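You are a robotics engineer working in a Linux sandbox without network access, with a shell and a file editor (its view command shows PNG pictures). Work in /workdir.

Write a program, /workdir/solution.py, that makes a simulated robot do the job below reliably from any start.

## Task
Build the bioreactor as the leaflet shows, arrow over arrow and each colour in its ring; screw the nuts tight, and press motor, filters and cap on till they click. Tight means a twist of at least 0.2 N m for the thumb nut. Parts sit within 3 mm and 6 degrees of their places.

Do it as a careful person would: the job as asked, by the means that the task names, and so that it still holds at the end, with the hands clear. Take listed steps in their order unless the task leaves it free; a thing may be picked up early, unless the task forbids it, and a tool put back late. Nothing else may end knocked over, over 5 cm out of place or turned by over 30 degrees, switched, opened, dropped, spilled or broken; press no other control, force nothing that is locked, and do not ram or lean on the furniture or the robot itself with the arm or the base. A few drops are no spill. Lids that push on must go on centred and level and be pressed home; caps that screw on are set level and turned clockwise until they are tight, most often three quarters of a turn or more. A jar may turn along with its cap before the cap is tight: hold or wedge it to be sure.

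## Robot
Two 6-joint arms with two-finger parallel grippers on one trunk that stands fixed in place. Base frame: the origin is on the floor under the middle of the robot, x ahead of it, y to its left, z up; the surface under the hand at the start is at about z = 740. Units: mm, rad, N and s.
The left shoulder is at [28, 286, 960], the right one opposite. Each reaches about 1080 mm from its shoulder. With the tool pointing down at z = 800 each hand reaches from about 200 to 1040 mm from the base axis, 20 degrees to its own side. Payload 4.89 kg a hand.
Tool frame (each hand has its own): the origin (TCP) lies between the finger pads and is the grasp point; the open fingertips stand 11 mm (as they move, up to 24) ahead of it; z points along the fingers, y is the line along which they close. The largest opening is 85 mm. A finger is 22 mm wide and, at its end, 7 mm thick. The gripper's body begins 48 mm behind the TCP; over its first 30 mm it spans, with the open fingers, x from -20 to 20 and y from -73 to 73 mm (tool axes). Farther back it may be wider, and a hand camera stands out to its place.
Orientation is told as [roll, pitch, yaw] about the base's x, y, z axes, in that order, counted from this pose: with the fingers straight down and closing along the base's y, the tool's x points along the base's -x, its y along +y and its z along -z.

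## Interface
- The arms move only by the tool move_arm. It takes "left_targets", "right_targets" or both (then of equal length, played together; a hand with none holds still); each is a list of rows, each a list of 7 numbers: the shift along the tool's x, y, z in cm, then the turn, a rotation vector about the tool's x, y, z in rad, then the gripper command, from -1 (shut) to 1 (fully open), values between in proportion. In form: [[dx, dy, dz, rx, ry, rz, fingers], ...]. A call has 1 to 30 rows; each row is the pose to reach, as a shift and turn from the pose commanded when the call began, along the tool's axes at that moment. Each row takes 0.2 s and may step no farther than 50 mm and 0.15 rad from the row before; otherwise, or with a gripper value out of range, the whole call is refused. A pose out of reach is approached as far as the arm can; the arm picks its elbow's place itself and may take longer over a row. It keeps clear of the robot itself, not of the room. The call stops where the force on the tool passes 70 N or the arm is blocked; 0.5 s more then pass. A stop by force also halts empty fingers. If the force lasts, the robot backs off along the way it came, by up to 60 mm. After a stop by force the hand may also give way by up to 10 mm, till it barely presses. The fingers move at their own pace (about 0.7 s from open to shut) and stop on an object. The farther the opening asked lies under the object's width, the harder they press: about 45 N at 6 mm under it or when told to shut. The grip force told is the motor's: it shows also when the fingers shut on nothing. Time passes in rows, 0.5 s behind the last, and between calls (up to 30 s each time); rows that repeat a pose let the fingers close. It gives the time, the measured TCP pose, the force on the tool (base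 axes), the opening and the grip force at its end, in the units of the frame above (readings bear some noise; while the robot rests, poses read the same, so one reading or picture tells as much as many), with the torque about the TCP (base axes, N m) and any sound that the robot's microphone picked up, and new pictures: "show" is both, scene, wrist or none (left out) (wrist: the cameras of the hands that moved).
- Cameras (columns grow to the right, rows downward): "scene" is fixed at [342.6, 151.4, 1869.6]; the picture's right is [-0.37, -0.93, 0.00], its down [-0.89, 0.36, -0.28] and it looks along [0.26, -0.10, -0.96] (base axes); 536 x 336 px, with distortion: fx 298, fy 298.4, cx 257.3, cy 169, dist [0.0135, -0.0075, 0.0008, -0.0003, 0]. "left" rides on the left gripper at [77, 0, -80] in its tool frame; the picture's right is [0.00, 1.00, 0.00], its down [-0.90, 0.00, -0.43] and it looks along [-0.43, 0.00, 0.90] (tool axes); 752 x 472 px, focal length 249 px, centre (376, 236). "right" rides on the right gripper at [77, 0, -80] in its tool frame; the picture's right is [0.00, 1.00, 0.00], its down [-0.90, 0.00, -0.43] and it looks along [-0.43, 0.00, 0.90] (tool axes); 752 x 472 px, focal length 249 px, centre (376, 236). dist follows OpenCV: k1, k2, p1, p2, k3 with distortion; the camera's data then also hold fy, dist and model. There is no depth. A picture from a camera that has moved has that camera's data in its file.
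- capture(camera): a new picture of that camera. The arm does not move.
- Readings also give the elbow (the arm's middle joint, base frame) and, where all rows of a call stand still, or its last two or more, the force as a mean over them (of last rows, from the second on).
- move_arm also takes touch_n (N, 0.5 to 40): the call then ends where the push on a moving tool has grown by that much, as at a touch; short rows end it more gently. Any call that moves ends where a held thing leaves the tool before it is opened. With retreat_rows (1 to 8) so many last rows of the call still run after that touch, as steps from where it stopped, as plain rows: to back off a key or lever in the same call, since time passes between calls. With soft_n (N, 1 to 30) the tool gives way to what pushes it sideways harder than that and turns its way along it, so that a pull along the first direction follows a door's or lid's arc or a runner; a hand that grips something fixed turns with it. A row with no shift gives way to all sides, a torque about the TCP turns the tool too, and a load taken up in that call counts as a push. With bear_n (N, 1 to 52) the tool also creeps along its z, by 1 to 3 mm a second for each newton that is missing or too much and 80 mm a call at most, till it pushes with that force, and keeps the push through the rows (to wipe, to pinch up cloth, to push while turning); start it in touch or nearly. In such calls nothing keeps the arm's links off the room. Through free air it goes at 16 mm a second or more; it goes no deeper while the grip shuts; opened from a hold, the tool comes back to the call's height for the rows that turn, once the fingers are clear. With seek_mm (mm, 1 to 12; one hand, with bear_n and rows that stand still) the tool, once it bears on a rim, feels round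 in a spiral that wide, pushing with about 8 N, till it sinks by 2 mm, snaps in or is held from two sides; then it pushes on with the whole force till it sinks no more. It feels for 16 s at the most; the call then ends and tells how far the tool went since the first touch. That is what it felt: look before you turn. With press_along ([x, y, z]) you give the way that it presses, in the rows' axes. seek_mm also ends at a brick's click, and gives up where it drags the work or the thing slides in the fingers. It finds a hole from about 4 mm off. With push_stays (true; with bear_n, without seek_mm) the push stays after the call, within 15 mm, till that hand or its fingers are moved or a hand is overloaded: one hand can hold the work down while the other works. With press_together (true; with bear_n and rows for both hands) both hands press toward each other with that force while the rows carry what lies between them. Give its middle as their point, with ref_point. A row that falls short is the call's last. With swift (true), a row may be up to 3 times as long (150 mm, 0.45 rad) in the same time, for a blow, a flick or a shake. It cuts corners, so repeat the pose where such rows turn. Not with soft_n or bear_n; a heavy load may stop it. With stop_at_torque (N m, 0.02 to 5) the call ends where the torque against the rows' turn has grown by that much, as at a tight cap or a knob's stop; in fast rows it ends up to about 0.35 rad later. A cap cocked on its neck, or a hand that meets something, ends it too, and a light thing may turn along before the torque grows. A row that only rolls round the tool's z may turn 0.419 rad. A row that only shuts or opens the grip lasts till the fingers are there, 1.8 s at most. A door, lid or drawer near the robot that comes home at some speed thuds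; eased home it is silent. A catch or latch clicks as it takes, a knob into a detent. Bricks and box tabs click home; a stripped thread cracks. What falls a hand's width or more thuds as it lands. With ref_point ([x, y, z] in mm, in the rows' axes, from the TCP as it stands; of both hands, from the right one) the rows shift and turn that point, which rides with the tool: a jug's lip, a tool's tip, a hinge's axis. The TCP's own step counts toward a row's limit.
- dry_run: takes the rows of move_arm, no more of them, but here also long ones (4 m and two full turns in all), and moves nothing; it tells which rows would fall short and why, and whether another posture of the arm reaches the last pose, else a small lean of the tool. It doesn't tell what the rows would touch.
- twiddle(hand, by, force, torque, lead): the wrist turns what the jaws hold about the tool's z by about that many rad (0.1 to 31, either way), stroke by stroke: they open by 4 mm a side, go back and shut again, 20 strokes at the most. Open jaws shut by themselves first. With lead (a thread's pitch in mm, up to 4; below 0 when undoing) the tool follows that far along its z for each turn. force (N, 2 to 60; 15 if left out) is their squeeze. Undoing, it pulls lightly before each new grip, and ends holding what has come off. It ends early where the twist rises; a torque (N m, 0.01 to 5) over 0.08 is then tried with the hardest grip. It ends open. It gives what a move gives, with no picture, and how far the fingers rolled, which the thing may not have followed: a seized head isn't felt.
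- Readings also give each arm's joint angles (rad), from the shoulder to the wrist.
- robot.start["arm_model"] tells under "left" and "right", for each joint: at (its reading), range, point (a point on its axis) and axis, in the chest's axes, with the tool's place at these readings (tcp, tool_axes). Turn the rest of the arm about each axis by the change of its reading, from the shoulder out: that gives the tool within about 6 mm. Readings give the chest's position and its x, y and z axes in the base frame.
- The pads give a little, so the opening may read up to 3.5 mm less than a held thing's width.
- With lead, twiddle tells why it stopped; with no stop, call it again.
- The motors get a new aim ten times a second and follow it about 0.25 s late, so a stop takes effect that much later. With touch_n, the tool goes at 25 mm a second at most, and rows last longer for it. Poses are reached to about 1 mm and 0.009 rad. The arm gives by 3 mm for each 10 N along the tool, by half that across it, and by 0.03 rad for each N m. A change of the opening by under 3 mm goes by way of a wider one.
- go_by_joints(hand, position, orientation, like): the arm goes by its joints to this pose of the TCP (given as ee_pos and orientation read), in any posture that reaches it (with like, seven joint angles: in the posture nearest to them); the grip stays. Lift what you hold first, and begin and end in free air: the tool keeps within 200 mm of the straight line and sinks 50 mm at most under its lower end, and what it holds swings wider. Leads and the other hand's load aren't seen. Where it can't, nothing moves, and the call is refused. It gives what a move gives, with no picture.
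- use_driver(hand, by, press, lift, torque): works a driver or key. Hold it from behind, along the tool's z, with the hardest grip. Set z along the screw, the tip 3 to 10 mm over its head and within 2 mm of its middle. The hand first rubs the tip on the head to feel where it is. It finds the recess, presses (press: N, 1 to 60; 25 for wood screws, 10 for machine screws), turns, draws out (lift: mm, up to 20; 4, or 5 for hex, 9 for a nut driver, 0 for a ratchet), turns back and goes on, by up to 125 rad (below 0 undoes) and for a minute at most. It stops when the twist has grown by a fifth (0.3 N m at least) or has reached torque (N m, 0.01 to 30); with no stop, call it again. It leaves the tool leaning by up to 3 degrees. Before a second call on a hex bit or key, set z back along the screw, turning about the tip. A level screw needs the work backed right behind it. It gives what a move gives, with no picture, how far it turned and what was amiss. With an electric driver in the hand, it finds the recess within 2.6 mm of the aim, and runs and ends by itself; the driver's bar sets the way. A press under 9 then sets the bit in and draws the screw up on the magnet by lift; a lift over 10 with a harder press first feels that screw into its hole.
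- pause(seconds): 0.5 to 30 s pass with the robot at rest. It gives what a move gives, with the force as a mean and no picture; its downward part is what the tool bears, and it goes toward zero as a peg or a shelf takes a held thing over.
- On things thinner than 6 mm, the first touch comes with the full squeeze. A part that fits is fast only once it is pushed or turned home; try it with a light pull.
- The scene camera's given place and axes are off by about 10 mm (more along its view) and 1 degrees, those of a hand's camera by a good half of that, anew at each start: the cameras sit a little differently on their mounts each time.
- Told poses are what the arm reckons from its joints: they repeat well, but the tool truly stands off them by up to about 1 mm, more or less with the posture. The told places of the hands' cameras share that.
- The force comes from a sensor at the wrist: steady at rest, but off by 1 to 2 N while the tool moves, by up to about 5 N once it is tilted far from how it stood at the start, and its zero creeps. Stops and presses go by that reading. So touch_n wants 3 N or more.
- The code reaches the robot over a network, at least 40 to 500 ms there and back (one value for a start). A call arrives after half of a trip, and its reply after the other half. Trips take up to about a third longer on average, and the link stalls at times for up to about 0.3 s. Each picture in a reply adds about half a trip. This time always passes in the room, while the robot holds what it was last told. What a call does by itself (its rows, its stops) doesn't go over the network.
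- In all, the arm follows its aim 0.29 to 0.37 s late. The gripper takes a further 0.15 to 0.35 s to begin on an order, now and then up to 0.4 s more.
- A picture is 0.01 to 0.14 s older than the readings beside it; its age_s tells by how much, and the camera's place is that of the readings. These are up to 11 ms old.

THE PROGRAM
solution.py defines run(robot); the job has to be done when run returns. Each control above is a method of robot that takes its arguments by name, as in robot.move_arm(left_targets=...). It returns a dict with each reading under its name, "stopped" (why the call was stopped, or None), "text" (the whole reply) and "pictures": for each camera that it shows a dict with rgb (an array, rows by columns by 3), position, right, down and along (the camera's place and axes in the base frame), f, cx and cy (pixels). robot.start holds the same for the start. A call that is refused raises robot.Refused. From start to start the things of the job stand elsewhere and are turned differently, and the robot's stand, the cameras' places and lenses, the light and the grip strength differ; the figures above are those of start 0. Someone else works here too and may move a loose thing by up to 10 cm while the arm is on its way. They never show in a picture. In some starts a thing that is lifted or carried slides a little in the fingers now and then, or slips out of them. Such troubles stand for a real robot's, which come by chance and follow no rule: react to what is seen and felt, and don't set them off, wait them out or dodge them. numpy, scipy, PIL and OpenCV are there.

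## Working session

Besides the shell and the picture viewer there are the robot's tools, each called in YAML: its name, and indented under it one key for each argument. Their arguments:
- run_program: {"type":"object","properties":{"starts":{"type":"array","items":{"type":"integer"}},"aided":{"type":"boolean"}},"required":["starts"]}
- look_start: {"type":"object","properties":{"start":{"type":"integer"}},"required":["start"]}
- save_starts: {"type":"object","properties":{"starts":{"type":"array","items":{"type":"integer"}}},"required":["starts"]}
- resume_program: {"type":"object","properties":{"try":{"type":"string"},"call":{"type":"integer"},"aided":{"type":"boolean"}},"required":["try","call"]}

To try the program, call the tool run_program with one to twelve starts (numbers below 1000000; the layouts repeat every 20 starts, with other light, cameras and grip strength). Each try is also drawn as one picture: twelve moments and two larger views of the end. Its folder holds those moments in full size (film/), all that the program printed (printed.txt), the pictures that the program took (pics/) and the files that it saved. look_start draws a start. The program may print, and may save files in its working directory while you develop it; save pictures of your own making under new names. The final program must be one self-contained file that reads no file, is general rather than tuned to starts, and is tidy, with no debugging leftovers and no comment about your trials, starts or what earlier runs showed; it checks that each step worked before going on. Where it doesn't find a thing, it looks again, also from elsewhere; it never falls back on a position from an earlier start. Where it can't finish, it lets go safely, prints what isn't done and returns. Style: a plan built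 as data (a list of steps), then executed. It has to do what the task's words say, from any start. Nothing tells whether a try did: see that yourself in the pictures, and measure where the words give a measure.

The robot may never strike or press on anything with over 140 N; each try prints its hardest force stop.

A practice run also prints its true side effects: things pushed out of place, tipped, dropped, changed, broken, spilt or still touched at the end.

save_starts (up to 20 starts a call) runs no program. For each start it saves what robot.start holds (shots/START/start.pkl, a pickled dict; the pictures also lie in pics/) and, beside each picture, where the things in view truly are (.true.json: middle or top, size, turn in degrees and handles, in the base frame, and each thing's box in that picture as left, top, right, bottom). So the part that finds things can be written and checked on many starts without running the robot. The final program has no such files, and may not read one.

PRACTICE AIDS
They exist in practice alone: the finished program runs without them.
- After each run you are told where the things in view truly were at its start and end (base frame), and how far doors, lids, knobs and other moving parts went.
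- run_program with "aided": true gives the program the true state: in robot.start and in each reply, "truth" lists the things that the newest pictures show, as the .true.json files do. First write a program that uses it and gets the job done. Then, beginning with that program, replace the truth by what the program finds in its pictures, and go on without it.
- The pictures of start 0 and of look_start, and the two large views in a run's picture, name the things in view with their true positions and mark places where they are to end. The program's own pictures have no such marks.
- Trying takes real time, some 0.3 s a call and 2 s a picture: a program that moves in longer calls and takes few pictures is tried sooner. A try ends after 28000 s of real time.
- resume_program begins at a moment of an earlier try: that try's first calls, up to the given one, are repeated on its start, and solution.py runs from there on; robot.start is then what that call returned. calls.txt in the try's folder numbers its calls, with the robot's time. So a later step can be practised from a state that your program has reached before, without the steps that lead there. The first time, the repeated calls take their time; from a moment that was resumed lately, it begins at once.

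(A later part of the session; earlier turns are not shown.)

```bash
cd /workdir && ./lg 013_start1 "STATE 13" "STATE 122" | grep -v "0,0,0,0,0,-5\|n=1 \[0,0,0,0,0,0,-0.18\|n=1 \[0,0,0,0,0,0,-0.43" | cut -c1-235 | head -130
```

```text
 >> STATE 13 vessel cpu 13 wall 66
 >> step vessel left 0.4 pitch 0
#14 l P n=8 [-2.27,0.67,15.26,0,0,-0.17,-0.48] -> t=62.2 p=[541.5,490.6,886.9] o=[0.004,0.003,0.34] F=[0.2,-0.2,0.1] Tz=0.01 w=21.5 g=0.1
 >> refit vessel 0.71 [-0.01 0.63 0.05] 0.3491
#15 l P touch_n=5 n=10 [-0.03,0.01,4.77,0,0,-0.01,-0.48] -> t=65.2 p=[541.5,490.9,838.6] o=[-0.002,-0.007,0.349] F=[0.0,0.2,0.4] Tz=0.01 w=21.5 g=0.1
 >> refit vessel 0.62 [0.11 0.44 0.03] 0.3491
#16 l n=1 [0,0,0,0,0,0,-1.0] -> t=66.8 p=[541.5,490.9,838.8] o=[-0.003,-0.008,0.349] F=[0.2,-0.4,0.9] Tz=0.03 w=10.7 g=30.5
#17 l n=3 [-0.02,-0.01,-2.5,0,0,0,-1.0] -> t=68.4 p=[541.8,490.8,863.5] o=[0.0,-0.005,0.349] F=[0.2,0.3,-3.9] Tz=-0.02 w=10.7 g=31.2
#18 l P n=24 [-9.6,-44.71,-3.26,0,0,0.48,-1.0] -> t=74.1 p=[786.2,104.2,896.9] o=[0.0,-0.009,-0.134] F=[0.3,0.0,-3.3] Tz=0.0 w=10.7 g=30.2
 >> in hand 0.33 0.65 [-0.17 -0.17 4.31] [-0.013 0.007 0. ]
 >> refit stand 0.58 [ 0.04 0.08 -0.02] -0.0007
#19 l P n=2 [0.16,-0.05,0.5,0.02,-0.01,0,-1.0] -> t=75.9 p=[784.3,104.5,892.4] o=[-0.019,-0.012,-0.134] F=[0.8,0.2,-3.3] Tz=-0.02 w=10.7 g=30.8
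 >> in hand 0.56 0.72 [-1.08 0.3 0.19] [-0.001 -0.012 0. ]
 >> refit stand 0.58 [-0.48 0.47 -0.12] 0.0006
#20 l touch_n=5 n=17 [0.15,0.01,2.88,0,0.01,0,-1.0] -> t=79.3 p=[783.3,103.1,878.3] o=[-0.019,0.0,-0.134] F=[0.1,-1.0,-2.3] Tz=0.0 w=10.7 g=30.6 STOP=11 touch
 >> lowered [ 0.23 -1.14 11.37]
#21 l bear_n=8 seek_mm=3 n=1 [0,0,0,0,0,0,-1.0] -> t=82.4 p=[783.3,103.3,863.4] o=[-0.043,0.002,-0.133] F=[-0.2,0.4,-0.9] Tz=-0.03 w=10.7 g=31.2 STOP=1 it sank and bears again, or is held from two sides ['the left tool went since the f
 >> sought [ 0.23 -0.94 -3.53]
#22 l n=1 [0,0,0,0,0,0,-0.61] -> t=84.0 p=[783.5,103.3,863.5] o=[-0.043,0.0,-0.133] F=[0.4,0.5,0.2] Tz=-0.01 w=17.1 g=0.2
#23 l P n=6 [0,-0.24,-5.49,0,0,0,-0.61] -> t=86.0 p=[783.6,103.0,917.7] o=[-0.043,0.0,-0.133] F=[0.0,0.4,-0.3] Tz=-0.03 w=17.1 g=0.1
 >> refit stand 0.64 [ 0.19 -0.59 -0.05] -0.001
 >> refit vessel 0.76 [-0.7 0.21 0. ] 0.0
 >> STATE 23 gasket cpu 15 wall 111
 >> step gasket left 6.6 pitch 0
#24 l P n=12 [14.79,16.92,10.14,-0.04,0,-0.13,-0.36] -> t=90.6 p=[658.9,286.4,809.5] o=[0.006,-0.002,-0.004] F=[0.1,0.0,0.6] Tz=-0.01 w=27.3 g=0.0
 >> refit gasket 0.69 [-0.17 0.38 -0.05] -0.0
#25 l P touch_n=5 n=9 [0.03,-0.04,3.8,0.01,0,0,-0.36] -> t=93.3 p=[658.5,286.0,772.1] o=[-0.002,0.005,0.005] F=[0.1,0.2,1.0] Tz=0.0 w=27.3 g=0.0
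 >> refit gasket 0.69 [-0.18 -0.18 -0.04] 0.0
#26 l n=1 [0,0,0,0,0,0,-1.0] -> t=95.1 p=[658.5,286.1,772.3] o=[-0.002,0.005,0.005] F=[-0.4,0.2,1.1] Tz=0.0 w=15.9 g=30.4
#27 l n=3 [0.01,0,-2.5,0,0,0,-1.0] -> t=96.5 p=[658.3,286.3,796.8] o=[-0.002,0.005,0.005] F=[0.4,0.5,-1.0] Tz=-0.01 w=15.9 g=30.8
#28 l P n=16 [-12.37,-18.6,-10.54,0,0,0.14,-1.0] -> t=100.6 p=[783.6,100.9,902.2] o=[0.0,0.004,-0.135] F=[-0.2,-0.2,0.1] Tz=0.0 w=15.9 g=31.0
 >> in hand 0.61 0.74 [-0.03 0.41 0.33] [ 0.004 -0.006 0. ]
 >> refit stand 0.59 [-0.5 0.49 -0.1 ] -0.001
 >> refit vessel 0.6 [ 0.19 -0.19 0. ] -0.0
#29 l P n=2 [0.04,0,0.9,0,0.01,0,-1.0] -> t=102.6 p=[782.7,100.8,893.7] o=[0.0,0.002,-0.135] F=[0.2,0.1,0.3] Tz=0.0 w=15.9 g=30.6
 >> in hand 0.75 0.74 [0. 0.07 0.14] [0.003 0.001 0. ]
 >> refit stand 0.61 [ 0.67 -0.21 -0.08] 0.0008
 >> refit vessel 0.64 [-0.05 0.09 -0. ] 0.0
#30 l touch_n=5 n=15 [-0.11,0.02,2.08,0,0.01,0,-1.0] -> t=106.9 p=[784.5,101.0,878.5] o=[-0.002,0.011,-0.126] F=[0.3,-0.4,0.7] Tz=0.0 w=15.9 g=31.0 STOP=14 touch
 >> lowered [0.72 0.18 1.4 ]
#31 l n=1 [0,0,0,0,0,0,-0.48] -> t=108.3 p=[784.5,101.0,878.5] o=[0.004,0.017,-0.126] F=[0.5,-0.1,0.8] Tz=-0.01 w=22.0 g=0.1
#32 l P n=6 [0.09,0.02,-5.5,0,0,0,-0.48] -> t=110.3 p=[784.0,101.3,933.6] o=[0.004,0.017,-0.126] F=[0.1,-0.1,0.4] Tz=-0.02 w=22.0 g=0.1
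 >> refit stand 0.67 [-0.07 0.08 0.03] 0.0003
 >> refit vessel 0.0 [0. 0. 0.] 0.0
 >> refit gasket 0.64 [ 0.91 -0.46 0. ] -0.0
 >> STATE 32 head plate cpu 18 wall 146
 >> step head plate left 0.9 pitch 0
#33 l P n=15 [7.29,33.62,11.67,0.01,-0.01,-1.08,0.32] -> t=114.7 p=[751.1,444.2,819.0] o=[0.0,0.002,0.953] F=[0.0,0.0,0.5] Tz=0.0 w=56.0 g=0.0
 >> refit head plate 0.69 [-0.19 0.26 -0.13] -0.0039
#34 l P touch_n=5 n=9 [-0.12,-0.01,4.31,0,0,0.01,0.32] -> t=117.5 p=[752.3,445.4,776.0] o=[-0.002,0.002,0.944] F=[-0.4,0.1,0.8] Tz=0.0 w=56.0 g=0.1
 >> refit head plate 0.66 [-0.02 0.42 -0.34] -0.0037
#35 l n=1 [0,0,0,0,0,0,-1.0] -> t=119.7 p=[752.1,445.4,776.1] o=[-0.002,0.002,0.944] F=[-0.2,0.0,0.3] Tz=0.01 w=43.2 g=30.7
#36 l n=3 [0,0,-2.5,0,0,0,-1.0] -> t=121.1 p=[751.8,445.4,800.5] o=[0.0,0.002,0.944] F=[0.1,0.1,-4.3] Tz=-0.02 w=43.2 g=30.9
#37 l P n=21 [30.8,-25.43,-12.79,0,0,1.61,-1.0] -> t=126.3 p=[777.0,46.4,928.7] o=[0.002,-0.002,-0.656] F=[-0.1,0.2,-3.5] Tz=-0.02 w=43.2 g=30.6
 >> in hand 0.65 0.65 [ 0.23 0.12 -0.16] [ 0.001 0.004 -0.006]
 >> refit stand 0.71 [ 0.18 -1.12 -0. ] 0.0036
#38 l P n=2 [-0.06,-0.01,0.87,0,0,0,-1.0] -> t=128.8 p=[777.6,46.6,919.2] o=[-0.007,0.009,-0.665] F=[-0.6,0.2,-3.8] Tz=0.01 w=43.2 g=30.4
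 >> in hand 0.65 0.66 [ 0.55 0.05 -0.93] [-0.007 -0.026 -0.008]
 >> refit stand 0.69 [ 0.01 -0.4 -0. ] -0.0009
#39 l touch_n=5 n=18 [-0.08,-0.07,3.0,0,-0.01,-0.01,-1.0] -> t=132.3 p=[778.2,44.9,913.0] o=[-0.003,0.0,-0.656] F=[-0.1,0.6,-1.5] Tz=0.01 w=43.2 g=31.0 STOP=7 touch
 >> lowered [ 0.74 -0.62 20. ]
#40 l bear_n=8 seek_mm=3 n=1 [0,0,0,0,0,0,-1.0] -> t=136.2 p=[779.8,45.4,907.0] o=[-0.052,-0.018,-0.684] F=[1.7,0.3,-1.4] Tz=-0.04 w=42.9 g=28.9 STOP=1 it sank and bears again, or is held from two sides ['the left tool went since the f
 >> sought [ 2.34 -0.12 14. ]
#41 l P n=3 [-0.04,-0.11,-2.2,0,0,0,-1.0] -> t=137.6 p=[779.6,45.4,929.2] o=[-0.049,-0.016,-0.682] F=[0.0,0.3,-4.4] Tz=-0.01 w=42.9 g=28.9
 >> in hand 0.27 0.44 [ 0.2 0.21 -0.5 ] [ 0.018 0.091 -0.02 ]
 >> refit stand 0.73 [ 0.17 0.14 -0. ] -0.0007
#42 l P n=3 [0.31,-0.11,0.98,-0.07,-0.07,0,-1.0] -> t=140.4 p=[775.8,45.8,919.5] o=[0.017,-0.089,-0.677] F=[-0.2,0.2,-4.4] Tz=-0.01 w=42.9 g=29.0
 >> in hand 0.42 0.5 [-0.87 -0.09 0.58] [ 0.008 0.071 -0.036]
 >> refit stand 0.75 [-0.48 -0.2 -0. ] -0.0013
#43 l touch_n=5 n=19 [0.28,-0.05,3.11,0,0,0,-1.0] -> t=143.7 p=[776.4,45.6,912.8] o=[0.009,-0.089,-0.688] F=[-0.5,0.4,-3.0] Tz=-0.01 w=42.9 g=29.4 STOP=6 touch
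 >> lowered [ 0.59 -0.26 20.35]
#44 l bear_n=8 seek_mm=3 n=1 [0,0,0,0,0,0,-1.0] -> t=156.2 p=[779.4,42.7,908.0] o=[-0.043,-0.075,-0.668] F=[0.6,0.5,-1.5] Tz=0.06 w=42.9 g=28.6 STOP=1 it sank and bears again, or is held from two sides ['the left tool went since the fi
 >> sought [ 3.59 -3.16 15.55]
#45 l P n=3 [-0.15,-0.09,-2.04,0,0,0,-1.0] -> t=157.6 p=[779.7,42.9,928.0] o=[-0.038,-0.074,-0.67] F=[0.3,1.2,-4.5] Tz=-0.02 w=42.9 g=28.7
 >> in hand 0.26 0.46 [-0.25 0.19 1.03] [ 0.023 0.103 -0.005]
 >> refit stand 0.78 [ 0.67 -0.05 -0. ] 0.0014
#46 l P n=3 [0.71,0,0.74,-0.08,-0.12,0.02,-1.0] -> t=160.4 p=[774.4,46.5,920.8] o=[0.04,-0.19,-0.695] F=[0.3,0.6,-4.2] Tz=-0.02 w=42.9 g=29.0
 >> in hand 0.47 0.47 [0.03 0.06 0.03] [-0.002 0.001 -0.011]
 >> refit stand 0.77 [-0.56 0.57 0. ] -0.0014
#47 l touch_n=5 n=19 [0.68,-0.1,3.05,0,0,-0.01,-1.0] -> t=163.8 p=[773.6,47.8,912.9] o=[0.035,-0.19,-0.686] F=[-0.8,0.3,-1.5] Tz=-0.05 w=42.9 g=29.7 STOP=7 touch
 >> lowered [-0.26 0.51 19.75]
#48 l bear_n=8 seek_mm=3 n=1 [0,0,0,0,0,0,-1.0] -> t=170.7 p=[774.6,48.2,893.4] o=[0.021,-0.178,-0.747] F=[-0.1,0.6,-1.6] Tz=0.0 w=42.3 g=29.1 STOP=1 it sank and bears again, or is held from two sides ['the left tool went since the fir
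 >> sought [0.74 0.91 0.25]
#49 l n=1 [0,0,0,0,0,0,0.18] -> t=172.1 p=[774.6,48.2,893.5] o=[0.021,-0.178,-0.747] F=[-0.4,0.4,0.4] Tz=-0.02 w=50.5 g=0.0
#50 l P n=6 [-0.97,0.11,-5.41,0,0,0,0.18] -> t=174.1 p=[774.6,48.2,948.6] o=[0.021,-0.178,-0.747] F=[0.1,0.3,-0.5] Tz=-0.04 w=50.5 g=0.0
 >> refit stand 0.74 [ 0.15 -0.46 -0.01] -0.0016
 >> refit head plate 0.77 [0.15 0.61 0. ] -0.0023
 >> STATE 50 nut 1 cpu 27 wall 253
 >> step nut 1 left 4.3 pitch 0
#51 l P n=15 [7.85,16.74,12.77,-0.05,0.18,-0.74,-0.08] -> t=178.5 p=[849.8,211.0,812.8] o=[0.0,0.001,0.004] F=[0.1,0.5,0.6] Tz=-0.01 w=39.1 g=0.0
 >> refit nut 1 0.81 [0.1 0.01 0.01] 0.0
#52 l P touch_n=5 n=10 [0.01,-0.05,4.38,0,0,0,-0.08] -> t=181.4 p=[849.7,210.8,768.7] o=[0.0,0.002,-0.005] F=[0.0,0.2,0.8] Tz=0.0 w=39.1 g=0.0
 >> refit nut 1 0.82 [-0.33 0.51 0.01] 0.0
#53 l n=1 [0,0,0,0,0,0,-1.0] -> t=183.0 p=[849.8,210.8,768.9] o=[0.0,0.002,-0.005] F=[0.2,0.1,0.2] Tz=0.0 w=26.7 g=30.7
#54 l n=3 [0,0,-2.5,0,0,0,-1.0] -> t=184.4 p=[849.6,210.7,793.5] o=[0.0,0.002,-0.005] F=[0.2,0.4,-0.4] Tz=-0.02 w=26.7 g=31.2
#55 l P n=13 [-0.06,-16.2,-12.78,0,0,0.31,-1.0] -> t=187.9 p=[849.5,47.9,922.0] o=[0.0,-0.002,-0.314] F=[-0.2,0.3,0.0] Tz=0.0 w=26.7 g=30.8
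 >> in hand 0.9 0.92 [-0.78 -0.02 0.67] [ 0.003 -0.01 0. ]
 >> refit head plate 0.68 [0.15 0.11 0.15] -0.0015
#56 l P n=2 [0,0.09,0.95,0,0,0.01,-1.0] -> t=189.6 p=[849.8,49.1,912.1] o=[0.0,-0.002,-0.321] F=[0.2,0.6,0.6] Tz=0.0 w=26.7 g=30.9
 >> in hand 0.91 0.92 [-0.77 -0.04 0.68] [ 0.005 -0.013 -0. ]
 >> refit head plate 0.7 [-0.64 0.08 0.11] 0.0022
#57 l touch_n=5 n=11 [0.06,-0.03,1.6,0,0,0,-1.0] -> t=192.7 p=[849.3,49.7,899.6] o=[0.004,0.007,-0.321] F=[0.0,0.7,-0.5] Tz=0.0 w=26.7 g=30.8 STOP=9 touch
 >> lowered [ 0.15 0.74 -0. ]
#59 l stop_at_torque=0.12 bear_n=3 n=7 [0,0,0,0,0,2.8,-0.43] -> t=197.0 p=[848.0,49.9,898.7] o=[-0.009,-0.01,-3.124] F=[-4.3,4.1,1.1] Tz=0.01 w=26.7 g=7.9
#61 l n=15 [0,0,0.06,0,0,-5.4,-0.18] -> t=202.7 p=[849.3,49.6,897.2] o=[0.0,-0.009,2.282] F=[0.4,0.6,0.2] Tz=-0.02 w=35.7 g=0.0
#63 l stop_at_torque=0.12 bear_n=3 n=13 [0,0,0,0,0,5.2,-0.43] -> t=208.3 p=[848.0,49.9,895.8] o=[-0.007,-0.002,-2.925] F=[-3.5,2.1,3.0] Tz=0.02 w=26.7 g=6.3
#65 l n=15 [0,0,-0.22,0,0,-5.5,-0.18] -> t=214.0 p=[848.8,49.0,896.6] o=[-0.003,-0.007,2.581] F=[-0.3,0.3,0.3] Tz=-0.01 w=35.1 g=0.0
#67 l stop_at_torque=0.12 n=15 [0,0,0,0,0,5.7,-0.43] -> t=219.5 p=[849.2,49.8,895.7] o=[-0.005,-0.01,-3.124] F=[-2.3,2.4,0.5] Tz=0.01 w=26.1 g=4.2
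#69 l n=16 [-0.05,-0.05,-0.14,0,0,-5.7,-0.18] -> t=225.0 p=[848.4,49.5,898.5] o=[0.0,-0.007,2.583] F=[0.1,-0.1,0.4] Tz=-0.02 w=34.8 g=0.0
#71 l stop_at_torque=0.12 n=15 [0,0,0,0,0,5.7,-0.43] -> t=230.4 p=[848.7,49.9,897.6] o=[-0.007,-0.007,-3.12] F=[-0.2,0.4,0.2] Tz=-0.02 w=26.4 g=6.4
#73 l n=16 [0,0,-0.04,0,0,-5.7,-0.18] -> t=235.9 p=[848.7,49.8,898.2] o=[0.0,-0.008,2.578] F=[0.1,0.3,0.2] Tz=-0.02 w=35.1 g=0.1
#75 l stop_at_torque=0.12 n=15 [0,0,0,0,0,5.7,-0.43] -> t=241.3 p=[848.7,49.9,897.9] o=[-0.005,-0.005,-3.121] F=[0.3,0.4,0.3] Tz=-0.04 w=26.7 g=7.3
#77 l n=16 [0,-0.01,-0.01,0,0,-5.7,-0.18] -> t=246.7 p=[848.5,49.6,898.5] o=[-0.002,-0.007,2.583] F=[0.3,0.1,0.2] Tz=-0.02 w=35.1 g=0.0
#79 l stop_at_torque=0.12 n=15 [0,0,0,0,0,5.7,-0.43] -> t=252.9 p=[848.6,49.8,897.8] o=[-0.009,-0.005,-3.12] F=[-0.4,0.6,-1.7] Tz=-0.04 w=26.7 g=6.1
#81 l n=5 [0,0,0.03,0,0,-1.39,-0.18] -> t=257.1 p=[848.7,49.8,898.1] o=[-0.007,0.003,-1.728] F=[0.0,0.5,0.5] Tz=-0.01 w=35.7 g=0.0
#83 l stop_at_torque=0.12 n=3 [0,0,0,0,0,1.19,-0.43] -> t=259.9 p=[848.5,49.8,897.9] o=[-0.009,-0.005,-2.92] F=[0.3,-0.1,0.1] Tz=-0.04 w=26.7 g=6.4
 >> run down 31.999737277125917
#84 l n=1 [0,0,0,0,0,0,-0.22] -> t=261.3 p=[848.5,49.8,897.9] o=[-0.009,-0.005,-2.92] F=[0.1,0.4,0.4] Tz=-0.02 w=33.6 g=0.1
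#85 l P n=6 [-0.03,-0.05,-5.5,0,0,0,-0.22] -> t=263.3 p=[848.5,49.9,953.2] o=[-0.009,-0.005,-2.92] F=[0.4,-0.1,0.0] Tz=-0.02 w=33.6 g=0.1
 >> refit head plate 0.69 [-0.28 0.25 -0.01] -0.0002
 >> refit nut 1 0.78 [-0.54 0.82 0. ] 0.0
 >> STATE 85 nut 2 cpu 30 wall 400
 >> step nut 2 left 2.8 pitch 0
#86 l n=21 [-28.59,-21.39,0.34,-0.01,-0.01,-2.72,-0.08] -> t=269.3 p=[522.1,195.8,952.3] o=[-0.004,-0.002,-0.201] F=[0.8,0.8,0.1] Tz=-0.02 w=39.7 g=0.0
#87 l P n=7 [0.35,0.08,14.07,0,0,-0.03,-0.08] -> t=271.5 p=[519.7,196.9,811.9] o=[-0.003,-0.001,-0.173] F=[0.3,0.1,0.3] Tz=-0.02 w=39.7 g=0.1
 >> refit nut 2 0.85 [-0.24 -0.24 0.01] -0.1745
#88 l P touch_n=5 n=9 [0.08,0.01,4.29,0,0,0,-0.08] -> t=274.2 p=[518.7,197.2,768.9] o=[-0.003,-0.001,-0.173] F=[0.4,0.3,0.4] Tz=-0.02 w=39.7 g=0.0
 >> refit nut 2 0.81 [-0.47 -0.16 0.02] -0.1745
#89 l n=1 [0,0,0,0,0,0,-1.0] -> t=275.8 p=[518.7,197.3,768.8] o=[-0.003,-0.001,-0.173] F=[0.6,0.7,0.4] Tz=-0.02 w=26.1 g=31.3
#90 l n=3 [0,-0.01,-2.5,0,0,0,-1.0] -> t=277.2 p=[518.9,196.6,793.7] o=[-0.003,0.0,-0.173] F=[-0.2,0.1,-0.2] Tz=-0.03 w=26.1 g=30.8
```

```bash
cd /workdir && ./lg 013_start2 "STATE 13" | grep -v "refit\|w=84\|n=3 \[.*,-2.5," | cut -c1-250 | head -150
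```

```text
 >> STATE 13 head plate cpu 13 wall 61
 >> step head plate left 0.6 pitch 0
#14 l P n=16 [-17.94,-24.7,22.17,0,0,0.45,0.32] -> t=66.4 p=[739.2,267.9,818.5] o=[0.001,0.004,-0.276] F=[0.0,-0.3,0.7] Tz=0.02 w=56.3 g=0.0
 >> PRINT head plate: the head plate is not where it was
#15 l n=1 [0,0,0,0,0,0,0.32] -> t=67.8 p=[739.2,268.0,818.6] o=[0.001,0.004,-0.276] F=[-0.1,-0.6,0.6] Tz=0.01 w=56.3 g=0.1
#16 l P n=6 [0.02,0.01,-5.5,0,0,0,0.32] -> t=70.0 p=[739.5,267.8,873.5] o=[0.001,0.004,-0.276] F=[0.5,-0.2,0.3] Tz=0.0 w=56.3 g=0.1
 >> STATE 16 survey cpu 13 wall 76
 >> confirm head plate 0.15 [-0. 0.9 0. ]
 >> confirm sparger 0.43 [ 0. -0.3 -0. ]
 >> locate head plate [(0.18), (0.68)] [784.1 240.2 740. ] 0
 >> locate sparger [(0.58)] [ 741.4 -405.1 764. ] 0
 >> STATE 30 head plate cpu 17 wall 129
 >> step head plate left 0.6 pitch 0
#31 l P n=17 [-22.09,-28.06,22.03,0,0,0.45,0.32] -> t=131.8 p=[785.9,241.8,820.0] o=[0.005,0.0,-0.274] F=[-0.2,-0.1,0.5] Tz=0.02 w=56.3 g=0.1
#32 l P touch_n=5 n=10 [0.12,-0.21,4.41,0,0,0,0.32] -> t=134.9 p=[784.7,240.2,775.9] o=[-0.004,-0.002,-0.274] F=[-0.2,-0.2,0.6] Tz=0.0 w=56.3 g=0.0
#33 l n=1 [0,0,0,0,0,0,-1.0] -> t=137.6 p=[784.6,240.4,775.9] o=[-0.004,-0.002,-0.274] F=[0.6,-0.3,0.3] Tz=-0.01 w=43.0 g=43.2
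#35 l P n=15 [-1.48,-25.67,-12.73,0,0,-0.2,-1.0] -> t=141.8 p=[781.5,227.1,948.2] o=[-0.007,-0.004,-0.265] F=[0.1,1.2,-1.4] Tz=0.02 w=0.0 g=34.2 STOP=9 the held thing left the tool
 >> PRINT head plate: the head plate slipped out of the fingers
#36 l n=1 [0,0,0,0,0,0,0.18] -> t=143.9 p=[781.4,226.9,950.3] o=[-0.003,-0.006,-0.267] F=[0.0,0.1,-0.4] Tz=-0.01 w=50.4 g=0.1
#37 l P n=6 [-0.03,-0.02,-5.5,0,0,0,0.18] -> t=146.0 p=[781.1,226.8,1005.0] o=[-0.003,-0.006,-0.267] F=[-0.2,0.1,-0.6] Tz=-0.01 w=50.4 g=0.0
 >> STATE 37 survey cpu 18 wall 156
 >> confirm sparger 0.44 [-0.1 0.2 -0. ]
 >> locate sparger [(0.59)] [ 741.3 -405. 764. ] 0
 >> STATE 51 head plate cpu 21 wall 206
 >> step head plate left 0.6 pitch 0
#52 l P n=17 [-21.9,-28.21,22.05,0,0,0.43,0.32] -> t=206.1 p=[785.3,240.3,820.1] o=[-0.003,-0.004,-0.255] F=[0.0,0.2,0.3] Tz=0.01 w=56.3 g=0.0
#53 l P touch_n=5 n=10 [0.03,0.02,4.42,0,0,0,0.32] -> t=209.2 p=[785.2,240.0,776.3] o=[0.005,0.0,-0.255] F=[0.2,0.0,0.4] Tz=0.02 w=56.3 g=0.1
#54 l n=1 [0,0,0,0,0,0,-1.0] -> t=211.9 p=[785.2,240.2,776.3] o=[0.004,0.0,-0.256] F=[0.0,-0.1,0.4] Tz=0.04 w=43.0 g=43.1
#56 l P n=15 [-0.85,-25.56,-12.94,0,0,-0.18,-1.0] -> t=217.5 p=[729.1,-9.7,930.3] o=[-0.004,0.002,-0.075] F=[0.1,0.2,-3.8] Tz=0.01 w=43.0 g=42.6
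 >> in hand 0.63 0.64 [ 0.07 -0.09 -0.02] [-0.003 -0. -0.005]
#57 l P n=2 [-0.03,-0.03,0.96,-0.01,0,0,-1.0] -> t=220.3 p=[729.6,-9.9,921.5] o=[0.007,0.002,-0.075] F=[0.3,0.0,-3.5] Tz=0.02 w=43.0 g=42.0
 >> in hand 0.63 0.65 [ 0.05 -0.08 -0.03] [-0.003 0. -0.005]
#58 l touch_n=5 n=19 [0.07,0.01,3.12,0,0,0,-1.0] -> t=226.4 p=[729.2,-9.7,893.2] o=[0.003,0.002,-0.077] F=[0.1,0.3,-2.2] Tz=-0.07 w=43.0 g=42.7 STOP=19 touch
 >> lowered [ 0.35 -0.16 -0.46]
#59 l n=1 [0,0,0,0,0,0,0.18] -> t=228.4 p=[729.2,-9.8,893.2] o=[0.014,0.002,-0.077] F=[0.8,0.6,0.3] Tz=0.0 w=50.0 g=0.1
#60 l P n=6 [0.01,0.08,-5.5,0,0,0,0.18] -> t=230.6 p=[728.7,-9.7,947.6] o=[0.014,0.002,-0.077] F=[0.5,-0.1,-0.9] Tz=0.0 w=50.0 g=0.1
 >> STATE 60 stirrer cpu 25 wall 241
 >> step stirrer right 3.3 pitch 0
#62 r P n=20 [-36.31,37.38,13.58,0,0,-0.17,-0.04] -> t=241.9 p=[861.5,-254.0,924.4] o=[0.002,-0.002,-0.005] F=[-0.3,0.4,-0.2] Tz=-0.02 w=40.9 g=0.1
#63 r P touch_n=5 n=13 [-0.02,0.06,5.76,0,0,0,-0.04] -> t=245.7 p=[862.1,-253.0,867.0] o=[0.002,-0.004,0.004] F=[-0.4,0.4,0.1] Tz=-0.02 w=40.9 g=0.0
#64 r n=1 [0,0,0,0,0,0,-1.0] -> t=247.7 p=[862.1,-253.1,867.0] o=[0.002,0.007,0.003] F=[-0.1,0.6,-0.7] Tz=0.0 w=29.7 g=42.4
#66 r P n=16 [13.29,24.46,-13.26,0,-0.01,-0.45,-1.0] -> t=253.5 p=[727.8,-8.5,1023.9] o=[-0.001,-0.009,0.457] F=[0.3,-0.8,-1.1] Tz=-0.02 w=29.7 g=42.6
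 >> in hand 0.62 0.66 [-0.71 -0.09 0.59] [ 0.002 0.006 -0. ]
#67 r P n=2 [-0.06,-0.16,0.8,0,0.01,0,-1.0] -> t=255.6 p=[730.0,-9.9,1015.5] o=[0.002,0.0,0.455] F=[-0.1,0.2,-1.0] Tz=-0.01 w=29.7 g=42.8
 >> in hand 0.65 0.69 [-0.61 -0.05 0.59] [ 0.001 -0.005 0. ]
#68 r touch_n=5 n=30 [0.07,0.01,10.04,0,0,0,-1.0] -> t=263.3 p=[729.4,-10.0,915.6] o=[0.002,0.0,0.455] F=[-0.3,0.2,-1.2] Tz=-0.02 w=29.7 g=41.9
#69 r touch_n=5 n=6 [0,0,0.72,0,0,0,-1.0] -> t=265.6 p=[729.1,-9.9,910.9] o=[0.002,0.001,0.455] F=[0.1,0.7,0.3] Tz=-0.02 w=29.7 g=43.2 STOP=6 touch
 >> lowered [-0.17 0.04 -0.9 ]
#70 r n=1 [0,0,0,0,0,0,-0.16] -> t=267.1 p=[729.0,-9.8,910.9] o=[-0.002,-0.007,0.456] F=[-0.3,0.5,-0.5] Tz=-0.03 w=35.7 g=0.1
#71 r P n=6 [-0.04,-0.01,-5.5,0,0,0,-0.16] -> t=269.3 p=[728.9,-9.9,965.8] o=[-0.002,-0.007,0.456] F=[0.0,0.6,-0.7] Tz=-0.04 w=35.7 g=0.0
 >> STATE 71 sampling pipe cpu 27 wall 277
 >> step sampling pipe right 7.7 pitch 0
#72 r P n=15 [12.01,-38.13,3.17,0,0.01,1.33,-0.34] -> t=273.8 p=[790.8,-405.6,933.6] o=[-0.005,0.005,-0.871] F=[0.0,0.6,0.0] Tz=0.0 w=27.6 g=0.1
#73 r P touch_n=5 n=12 [0.05,-0.09,5.55,-0.01,0,0,-0.34] -> t=277.4 p=[790.1,-405.4,879.0] o=[0.002,-0.001,-0.871] F=[0.1,0.2,0.2] Tz=-0.02 w=27.6 g=0.0
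#74 r n=1 [0,0,0,0,0,0,-1.0] -> t=279.4 p=[789.8,-405.4,877.9] o=[0.002,-0.001,-0.871] F=[0.0,0.2,-0.1] Tz=-0.01 w=16.1 g=42.5
#75 r n=10 [-0.01,0.02,-8.6,0,0,0,-1.0] -> t=282.5 p=[789.7,-405.5,963.0] o=[0.002,-0.001,-0.871] F=[-0.3,-0.2,-0.8] Tz=-0.03 w=0.0 g=34.7 STOP=10 the held thing left the tool
 >> PRINT sampling pipe: the sampling pipe slipped out of the fingers
#76 r n=1 [0,0,0,0,0,0,-0.48] -> t=284.0 p=[789.6,-405.4,963.0] o=[0.002,-0.001,-0.871] F=[-0.5,-0.1,-0.8] Tz=-0.03 w=22.0 g=0.0
#77 r P n=6 [-0.01,0.01,-5.5,0,0,0,-0.48] -> t=286.1 p=[789.5,-405.7,1018.8] o=[0.002,-0.001,-0.871] F=[0.3,0.6,-0.8] Tz=-0.04 w=22.0 g=0.1
 >> STATE 77 survey cpu 27 wall 292
 >> confirm sparger 0.41 [-0.2 -0.1 0. ]
 >> locate sparger [(0.22), (0.56)] [ 741.1 -405. 764. ] 0
 >> STATE 90 sampling pipe cpu 30 wall 336
 >> step sampling pipe right 7.7 pitch 0
#92 r P n=16 [-31.64,21.31,12.66,0,0,0.7,-0.34] -> t=343.6 p=[789.1,-404.8,932.9] o=[-0.003,0.002,-0.871] F=[0.1,0.3,0.2] Tz=-0.01 w=28.3 g=0.0
#93 r P touch_n=5 n=12 [-0.11,0.05,5.48,0,0,0,-0.34] -> t=347.2 p=[789.6,-405.5,878.7] o=[-0.002,0.002,-0.871] F=[-0.4,-0.2,-0.2] Tz=-0.03 w=28.3 g=0.2
#94 r n=1 [0,0,0,0,0,0,-1.0] -> t=349.2 p=[789.6,-405.5,878.7] o=[-0.002,0.002,-0.871] F=[-0.5,0.4,0.4] Tz=-0.03 w=15.7 g=43.0
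#95 r n=10 [0.02,-0.02,-8.6,0,0,0,-1.0] -> t=352.1 p=[789.4,-405.3,964.3] o=[-0.002,0.002,-0.871] F=[0.2,0.3,-1.2] Tz=-0.04 w=15.7 g=42.4
#96 r P n=19 [30.8,22.42,-2.3,0,0,-0.46,-1.0] -> t=357.0 p=[763.7,-25.4,988.2] o=[0.003,0.0,-0.422] F=[0.1,0.3,-0.2] Tz=-0.02 w=15.7 g=43.2
 >> in hand 0.78 0.87 [-0.82 -0. 0.61] [ 0.001 -0.036 0. ]
#97 r P n=2 [0.01,0,0.99,0.01,0,0,-1.0] -> t=359.0 p=[763.9,-25.7,977.7] o=[-0.005,-0.002,-0.414] F=[0.3,0.6,-0.2] Tz=-0.01 w=15.7 g=42.7
 >> in hand 0.73 0.83 [ 0.5 0.01 -0.31] [ 0. -0.108 0. ]
#98 r touch_n=5 n=30 [0.04,0.06,8.08,0,0,0,-1.0] -> t=366.6 p=[763.3,-25.3,898.5] o=[0.0,0.009,-0.422] F=[-0.3,0.3,2.4] Tz=0.0 w=15.7 g=42.9
 >> lowered [-0.41 0.14 -1.73]
#99 r n=1 [0,0,0,0,0,0,-0.48] -> t=368.7 p=[763.2,-25.2,897.4] o=[0.0,0.009,-0.422] F=[-0.2,0.4,-0.6] Tz=-0.02 w=22.4 g=0.1
#100 r P n=6 [0.05,0,-5.5,0,0,0,-0.48] -> t=370.9 p=[763.0,-25.2,952.4] o=[0.0,0.009,-0.422] F=[-0.1,0.1,-1.0] Tz=-0.04 w=22.4 g=0.0
 >> STATE 100 sparger cpu 32 wall 377
 >> step sparger right 7.4 pitch 0
#101 r P n=14 [-13.57,-35.55,1.71,0.01,-0.01,-1.47,-0.34] -> t=375.2 p=[742.0,-404.8,934.5] o=[-0.004,0.0,1.049] F=[-0.1,0.2,0.2] Tz=-0.01 w=28.3 g=0.0
#102 r P touch_n=5 n=13 [-0.01,0.09,5.64,0,0,0.01,-0.34] -> t=378.9 p=[741.8,-404.1,878.1] o=[-0.003,0.002,1.04] F=[-0.1,0.4,0.0] Tz=-0.01 w=28.3 g=0.1
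#103 r n=1 [0,0,0,0,0,0,-1.0] -> t=380.7 p=[741.9,-404.2,878.3] o=[-0.003,0.002,1.04] F=[-0.3,0.2,-0.2] Tz=-0.01 w=16.1 g=42.9
#104 r n=11 [0.02,-0.03,-9.8,0,0,0,-1.0] -> t=383.9 p=[741.6,-404.1,976.4] o=[0.002,0.005,1.04] F=[-0.3,0.6,-1.0] Tz=-0.04 w=16.1 g=43.1
#105 r P n=20 [-36.44,23.39,-2.35,0.01,0,-0.63,-1.0] -> t=389.1 p=[724.1,28.2,999.4] o=[-0.007,-0.002,1.674] F=[-0.1,0.4,-0.1] Tz=-0.05 w=16.1 g=42.5
 >> in hand 0.72 0.81 [-3.14 0.09 3.77] [ 0.003 -0.012 -0. ]
#106 r P n=3 [-0.11,-0.01,1.0,0,0,0,-1.0] -> t=391.4 p=[724.1,29.2,989.4] o=[-0.007,0.0,1.674] F=[0.2,0.4,-0.3] Tz=-0.01 w=16.1 g=43.1
 >> in hand 0.72 0.83 [-3.36 0.07 4.04] [ 0.004 -0.022 -0. ]
#107 r touch_n=5 n=30 [0,0.06,8.92,0,0,0,-1.0] -> t=399.0 p=[724.1,29.1,900.9] o=[0.001,0.004,1.674] F=[1.0,2.8,0.0] Tz=-0.03 w=16.1 g=41.8
#108 r touch_n=5 n=4 [0,0,0.48,0,0,0,-1.0] -> t=400.7 p=[723.9,29.0,898.1] o=[0.002,0.007,1.674] F=[-0.4,0.7,3.9] Tz=-0.02 w=16.1 g=42.4
 >> lowered [-0.2 -0.19 -1.23]
#109 r n=1 [0,0,0,0,0,0,-0.48] -> t=402.9 p=[724.0,29.0,898.1] o=[0.004,0.007,1.674] F=[-0.3,0.3,-0.4] Tz=-0.02 w=22.4 g=0.0
#110 r P n=6 [0.04,0.02,-5.5,0,0,0,-0.48] -> t=405.1 p=[723.6,29.0,950.1] o=[0.004,0.007,1.674] F=[0.0,0.5,-0.7] Tz=-0.04 w=22.4 g=0.1
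 >> STATE 110 condenser cpu 34 wall 419
 >> step condenser right 2.1 pitch 0
#111 r P n=17 [38.38,-2.6,-1.12,0,-0.01,1.67,-0.25] -> t=410.1 p=[787.8,-350.9,964.2] o=[0.002,0.0,-0.004] F=[-0.2,0.5,-0.8] Tz=-0.02 w=32.5 g=0.0
#112 r P touch_n=5 n=14 [-0.21,0.07,6.03,0,0,0,-0.25] -> t=414.0 p=[790.1,-349.6,903.5] o=[0.002,0.0,-0.002] F=[0.0,0.5,-1.0] Tz=-0.03 w=32.5 g=0.1
#113 r n=1 [0,0,0,0,0,0,-1.0] -> t=415.8 p=[790.1,-349.7,903.8] o=[0.0,0.0,-0.002] F=[-0.4,0.1,-0.3] Tz=-0.03 w=19.6 g=42.8
#114 r n=3 [0,0,-3.0,0,0,0,-1.0] -> t=417.4 p=[790.1,-349.7,933.2] o=[0.002,0.0,-0.002] F=[0.0,0.4,-1.7] Tz=-0.03 w=19.6 g=42.9
#115 r P n=18 [3.19,36.27,-2.17,0,0,-0.63,-1.0] -> t=422.1 p=[757.6,13.3,954.6] o=[-0.004,0.0,0.628] F=[0.2,0.2,-0.4] Tz=-0.02 w=19.6 g=42.7
 >> in hand 0.71 0.76 [-0.29 -0.05 0.57] [-0.002 0.009 -0. ]
#116 r P n=2 [-0.09,-0.13,0.81,-0.01,0,0,-1.0] -> t=424.2 p=[759.4,12.3,947.2] o=[0.008,0.002,0.628] F=[-0.2,0.2,-0.8] Tz=-0.03 w=19.6 g=42.4
 >> in hand 0.76 0.79 [-0.33 -0.05 0.67] [-0.001 0.008 0. ]
#117 r touch_n=5 n=17 [-0.02,0.02,2.6,0.01,0,0,-1.0] -> t=429.2 p=[759.4,13.0,923.6] o=[0.002,-0.006,0.628] F=[-0.5,0.4,3.3] Tz=-0.03 w=19.6 g=42.5
 >> lowered [ 0.11 0.31 -0.89]
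#118 r n=1 [0,0,0,0,0,0,-0.39] -> t=431.2 p=[759.4,13.0,923.6] o=[0.002,-0.006,0.628] F=[-0.5,0.7,-0.8] Tz=-0.02 w=26.2 g=0.1
#119 r P n=6 [-0.03,0.01,-5.5,0,0,0,-0.39] -> t=433.3 p=[759.1,12.8,975.9] o=[0.002,-0.006,0.628] F=[0.0,0.2,-0.7] Tz=-0.04 w=26.2 g=0.0
 >> STATE 119 motor cpu 35 wall 457
 >> step motor right 0.5 pitch 0
#120 r P n=17 [40.2,-19.9,12.39,0,0,0.8,0.01] -> t=438.4 p=[549.7,-384.0,851.6] o=[-0.007,0.0,-0.175] F=[0.0,0.4,-0.2] Tz=-0.01 w=43.8 g=0.1
#121 r P touch_n=5 n=13 [-0.12,0.07,5.94,-0.01,0,0,0.01] -> t=442.1 p=[551.1,-383.2,792.1] o=[0.002,0.002,-0.174] F=[-0.2,0.6,-0.3] Tz=-0.02 w=43.8 g=0.0
#122 r n=1 [0,0,0,0,0,0,-1.0] -> t=444.7 p=[551.1,-383.3,792.3] o=[0.002,0.002,-0.174] F=[-0.1,-0.1,0.4] Tz=-0.01 w=31.8 g=42.5
#124 r P n=20 [-10.94,39.89,-16.24,0,0,-0.63,-1.0] -> t=451.4 p=[729.2,-10.2,980.3] o=[0.002,0.004,0.452] F=[-0.5,0.1,-1.3] Tz=-0.02 w=31.5 g=42.7
 >> in hand 0.59 0.66 [-0.54 -0.11 1.24] [0.001 0.002 0. ]
#125 r P n=2 [0.04,0.04,0.94,0,0,0,-1.0] -> t=453.5 p=[728.6,-10.1,970.3] o=[0.002,0.004,0.452] F=[-0.2,0.3,-2.1] Tz=-0.01 w=31.5 g=42.6
 >> in hand 0.58 0.68 [-0.47 -0.07 1.17] [0.001 0.003 0. ]
#126 r touch_n=5 n=14 [0,-0.01,1.96,0,0,0,-1.0] -> t=458.2 p=[728.8,-9.5,954.2] o=[-0.001,-0.003,0.452] F=[-0.6,1.2,-2.8] Tz=0.0 w=31.5 g=42.8 STOP=14 touch ['heard: snap']
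 >> lowered [0.26 0.66 0.35]
#127 r bear_n=12 n=6 [0,0,0,0,0,0,-1.0] -> t=460.3 p=[728.9,-9.7,954.0] o=[0.002,-0.005,0.452] F=[-2.0,0.1,9.8] Tz=-0.01 w=31.5 g=42.6
#128 r bear_n=20 n=6 [0,0,0,0,0,0,-1.0] -> t=462.4 p=[728.9,-9.7,954.0] o=[0.0,-0.009,0.452] F=[-3.6,-0.7,19.1] Tz=-0.01 w=31.5 g=42.7
#129 r bear_n=30 n=6 [0,0,0,0,0,0,-1.0] -> t=464.6 p=[728.9,-9.7,953.9] o=[-0.002,-0.012,0.452] F=[-4.8,-1.6,27.5] Tz=-0.01 w=31.5 g=43.1
#130 r bear_n=40 n=6 [0,0,0,0,0,0,-1.0] -> t=466.8 p=[729.0,-9.6,949.0] o=[-0.004,-0.019,0.454] F=[-3.6,0.0,35.6] Tz=0.04 w=31.5 g=42.2
 >> PRINT motor: the motor did not click
#131 r n=21 [32.67,-25.79,12.68,0,0.02,0.63,-1.0] -> t=473.1 p=[548.1,-385.0,800.3] o=[-0.004,0.019,-0.174] F=[-0.3,0.9,-1.3] Tz=-0.02 w=32.5 g=42.7 ['heard: pop']
#132 r n=3 [-0.23,0.14,-1.69,-0.01,-0.02,0,-1.0] -> t=474.6 p=[551.0,-384.2,816.3] o=[-0.002,0.0,-0.174] F=[-0.7,0.4,-2.6] Tz=-0.02 w=32.5 g=42.4
#133 r touch_n=5 n=16 [0.01,0.02,2.76,0,0,0,-1.0] -> t=477.8 p=[551.2,-383.8,798.7] o=[0.009,0.0,-0.174] F=[-0.3,0.5,-0.6] Tz=-0.02 w=32.5 g=43.1 STOP=11 touch
 >> lowered [0.25 0.23 6.6 ]
#134 r bear_n=8 seek_mm=4 n=1 [0,0,0,0,0,0,-1.0] -> t=495.3 p=[548.4,-387.8,786.8] o=[0.007,-0.005,-0.161] F=[1.8,1.3,4.6] Tz=-0.01 w=31.1 g=42.5 ['the right tool went since the first touch: [-2.4, -4.0, -11.9]']
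#135 r n=1 [0,0,0,0,0,0,-0.13] -> t=497.7 p=[548.3,-387.7,786.8] o=[0.007,-0.005,-0.161] F=[0.4,0.5,-0.3] Tz=-0.03 w=37.4 g=0.0
#136 r P n=6 [-0.03,0.04,-5.5,0,0,0,-0.13] -> t=499.8 p=[547.7,-387.5,839.8] o=[0.005,0.004,-0.161] F=[-0.5,0.4,-1.0] Tz=-0.03 w=37.4 g=0.2
 >> STATE 136 survey cpu 39 wall 554
 >> confirm motor 0.33 [ 0.8 -0.4 -0. ]
 >> locate motor [(0.21), (0.21), (0.47)] [ 580.8 -378.7 781. ] 132
 >> STATE 149 motor cpu 45 wall 606
 >> PRINT motor: no hand can bring the motor to its place
 >> STATE 151 survey cpu 45 wall 613
 >> STATE 164 motor cpu 47 wall 661
 >> PRINT motor: no hand can bring the motor to its place
 >> STATE 166 survey cpu 47 wall 666
 >> STATE 179 motor cpu 50 wall 710
 >> PRINT motor: no hand can bring the motor to its place
 >> PRINT Not done: no hand can bring the motor to its place
 >> END wall 714
```

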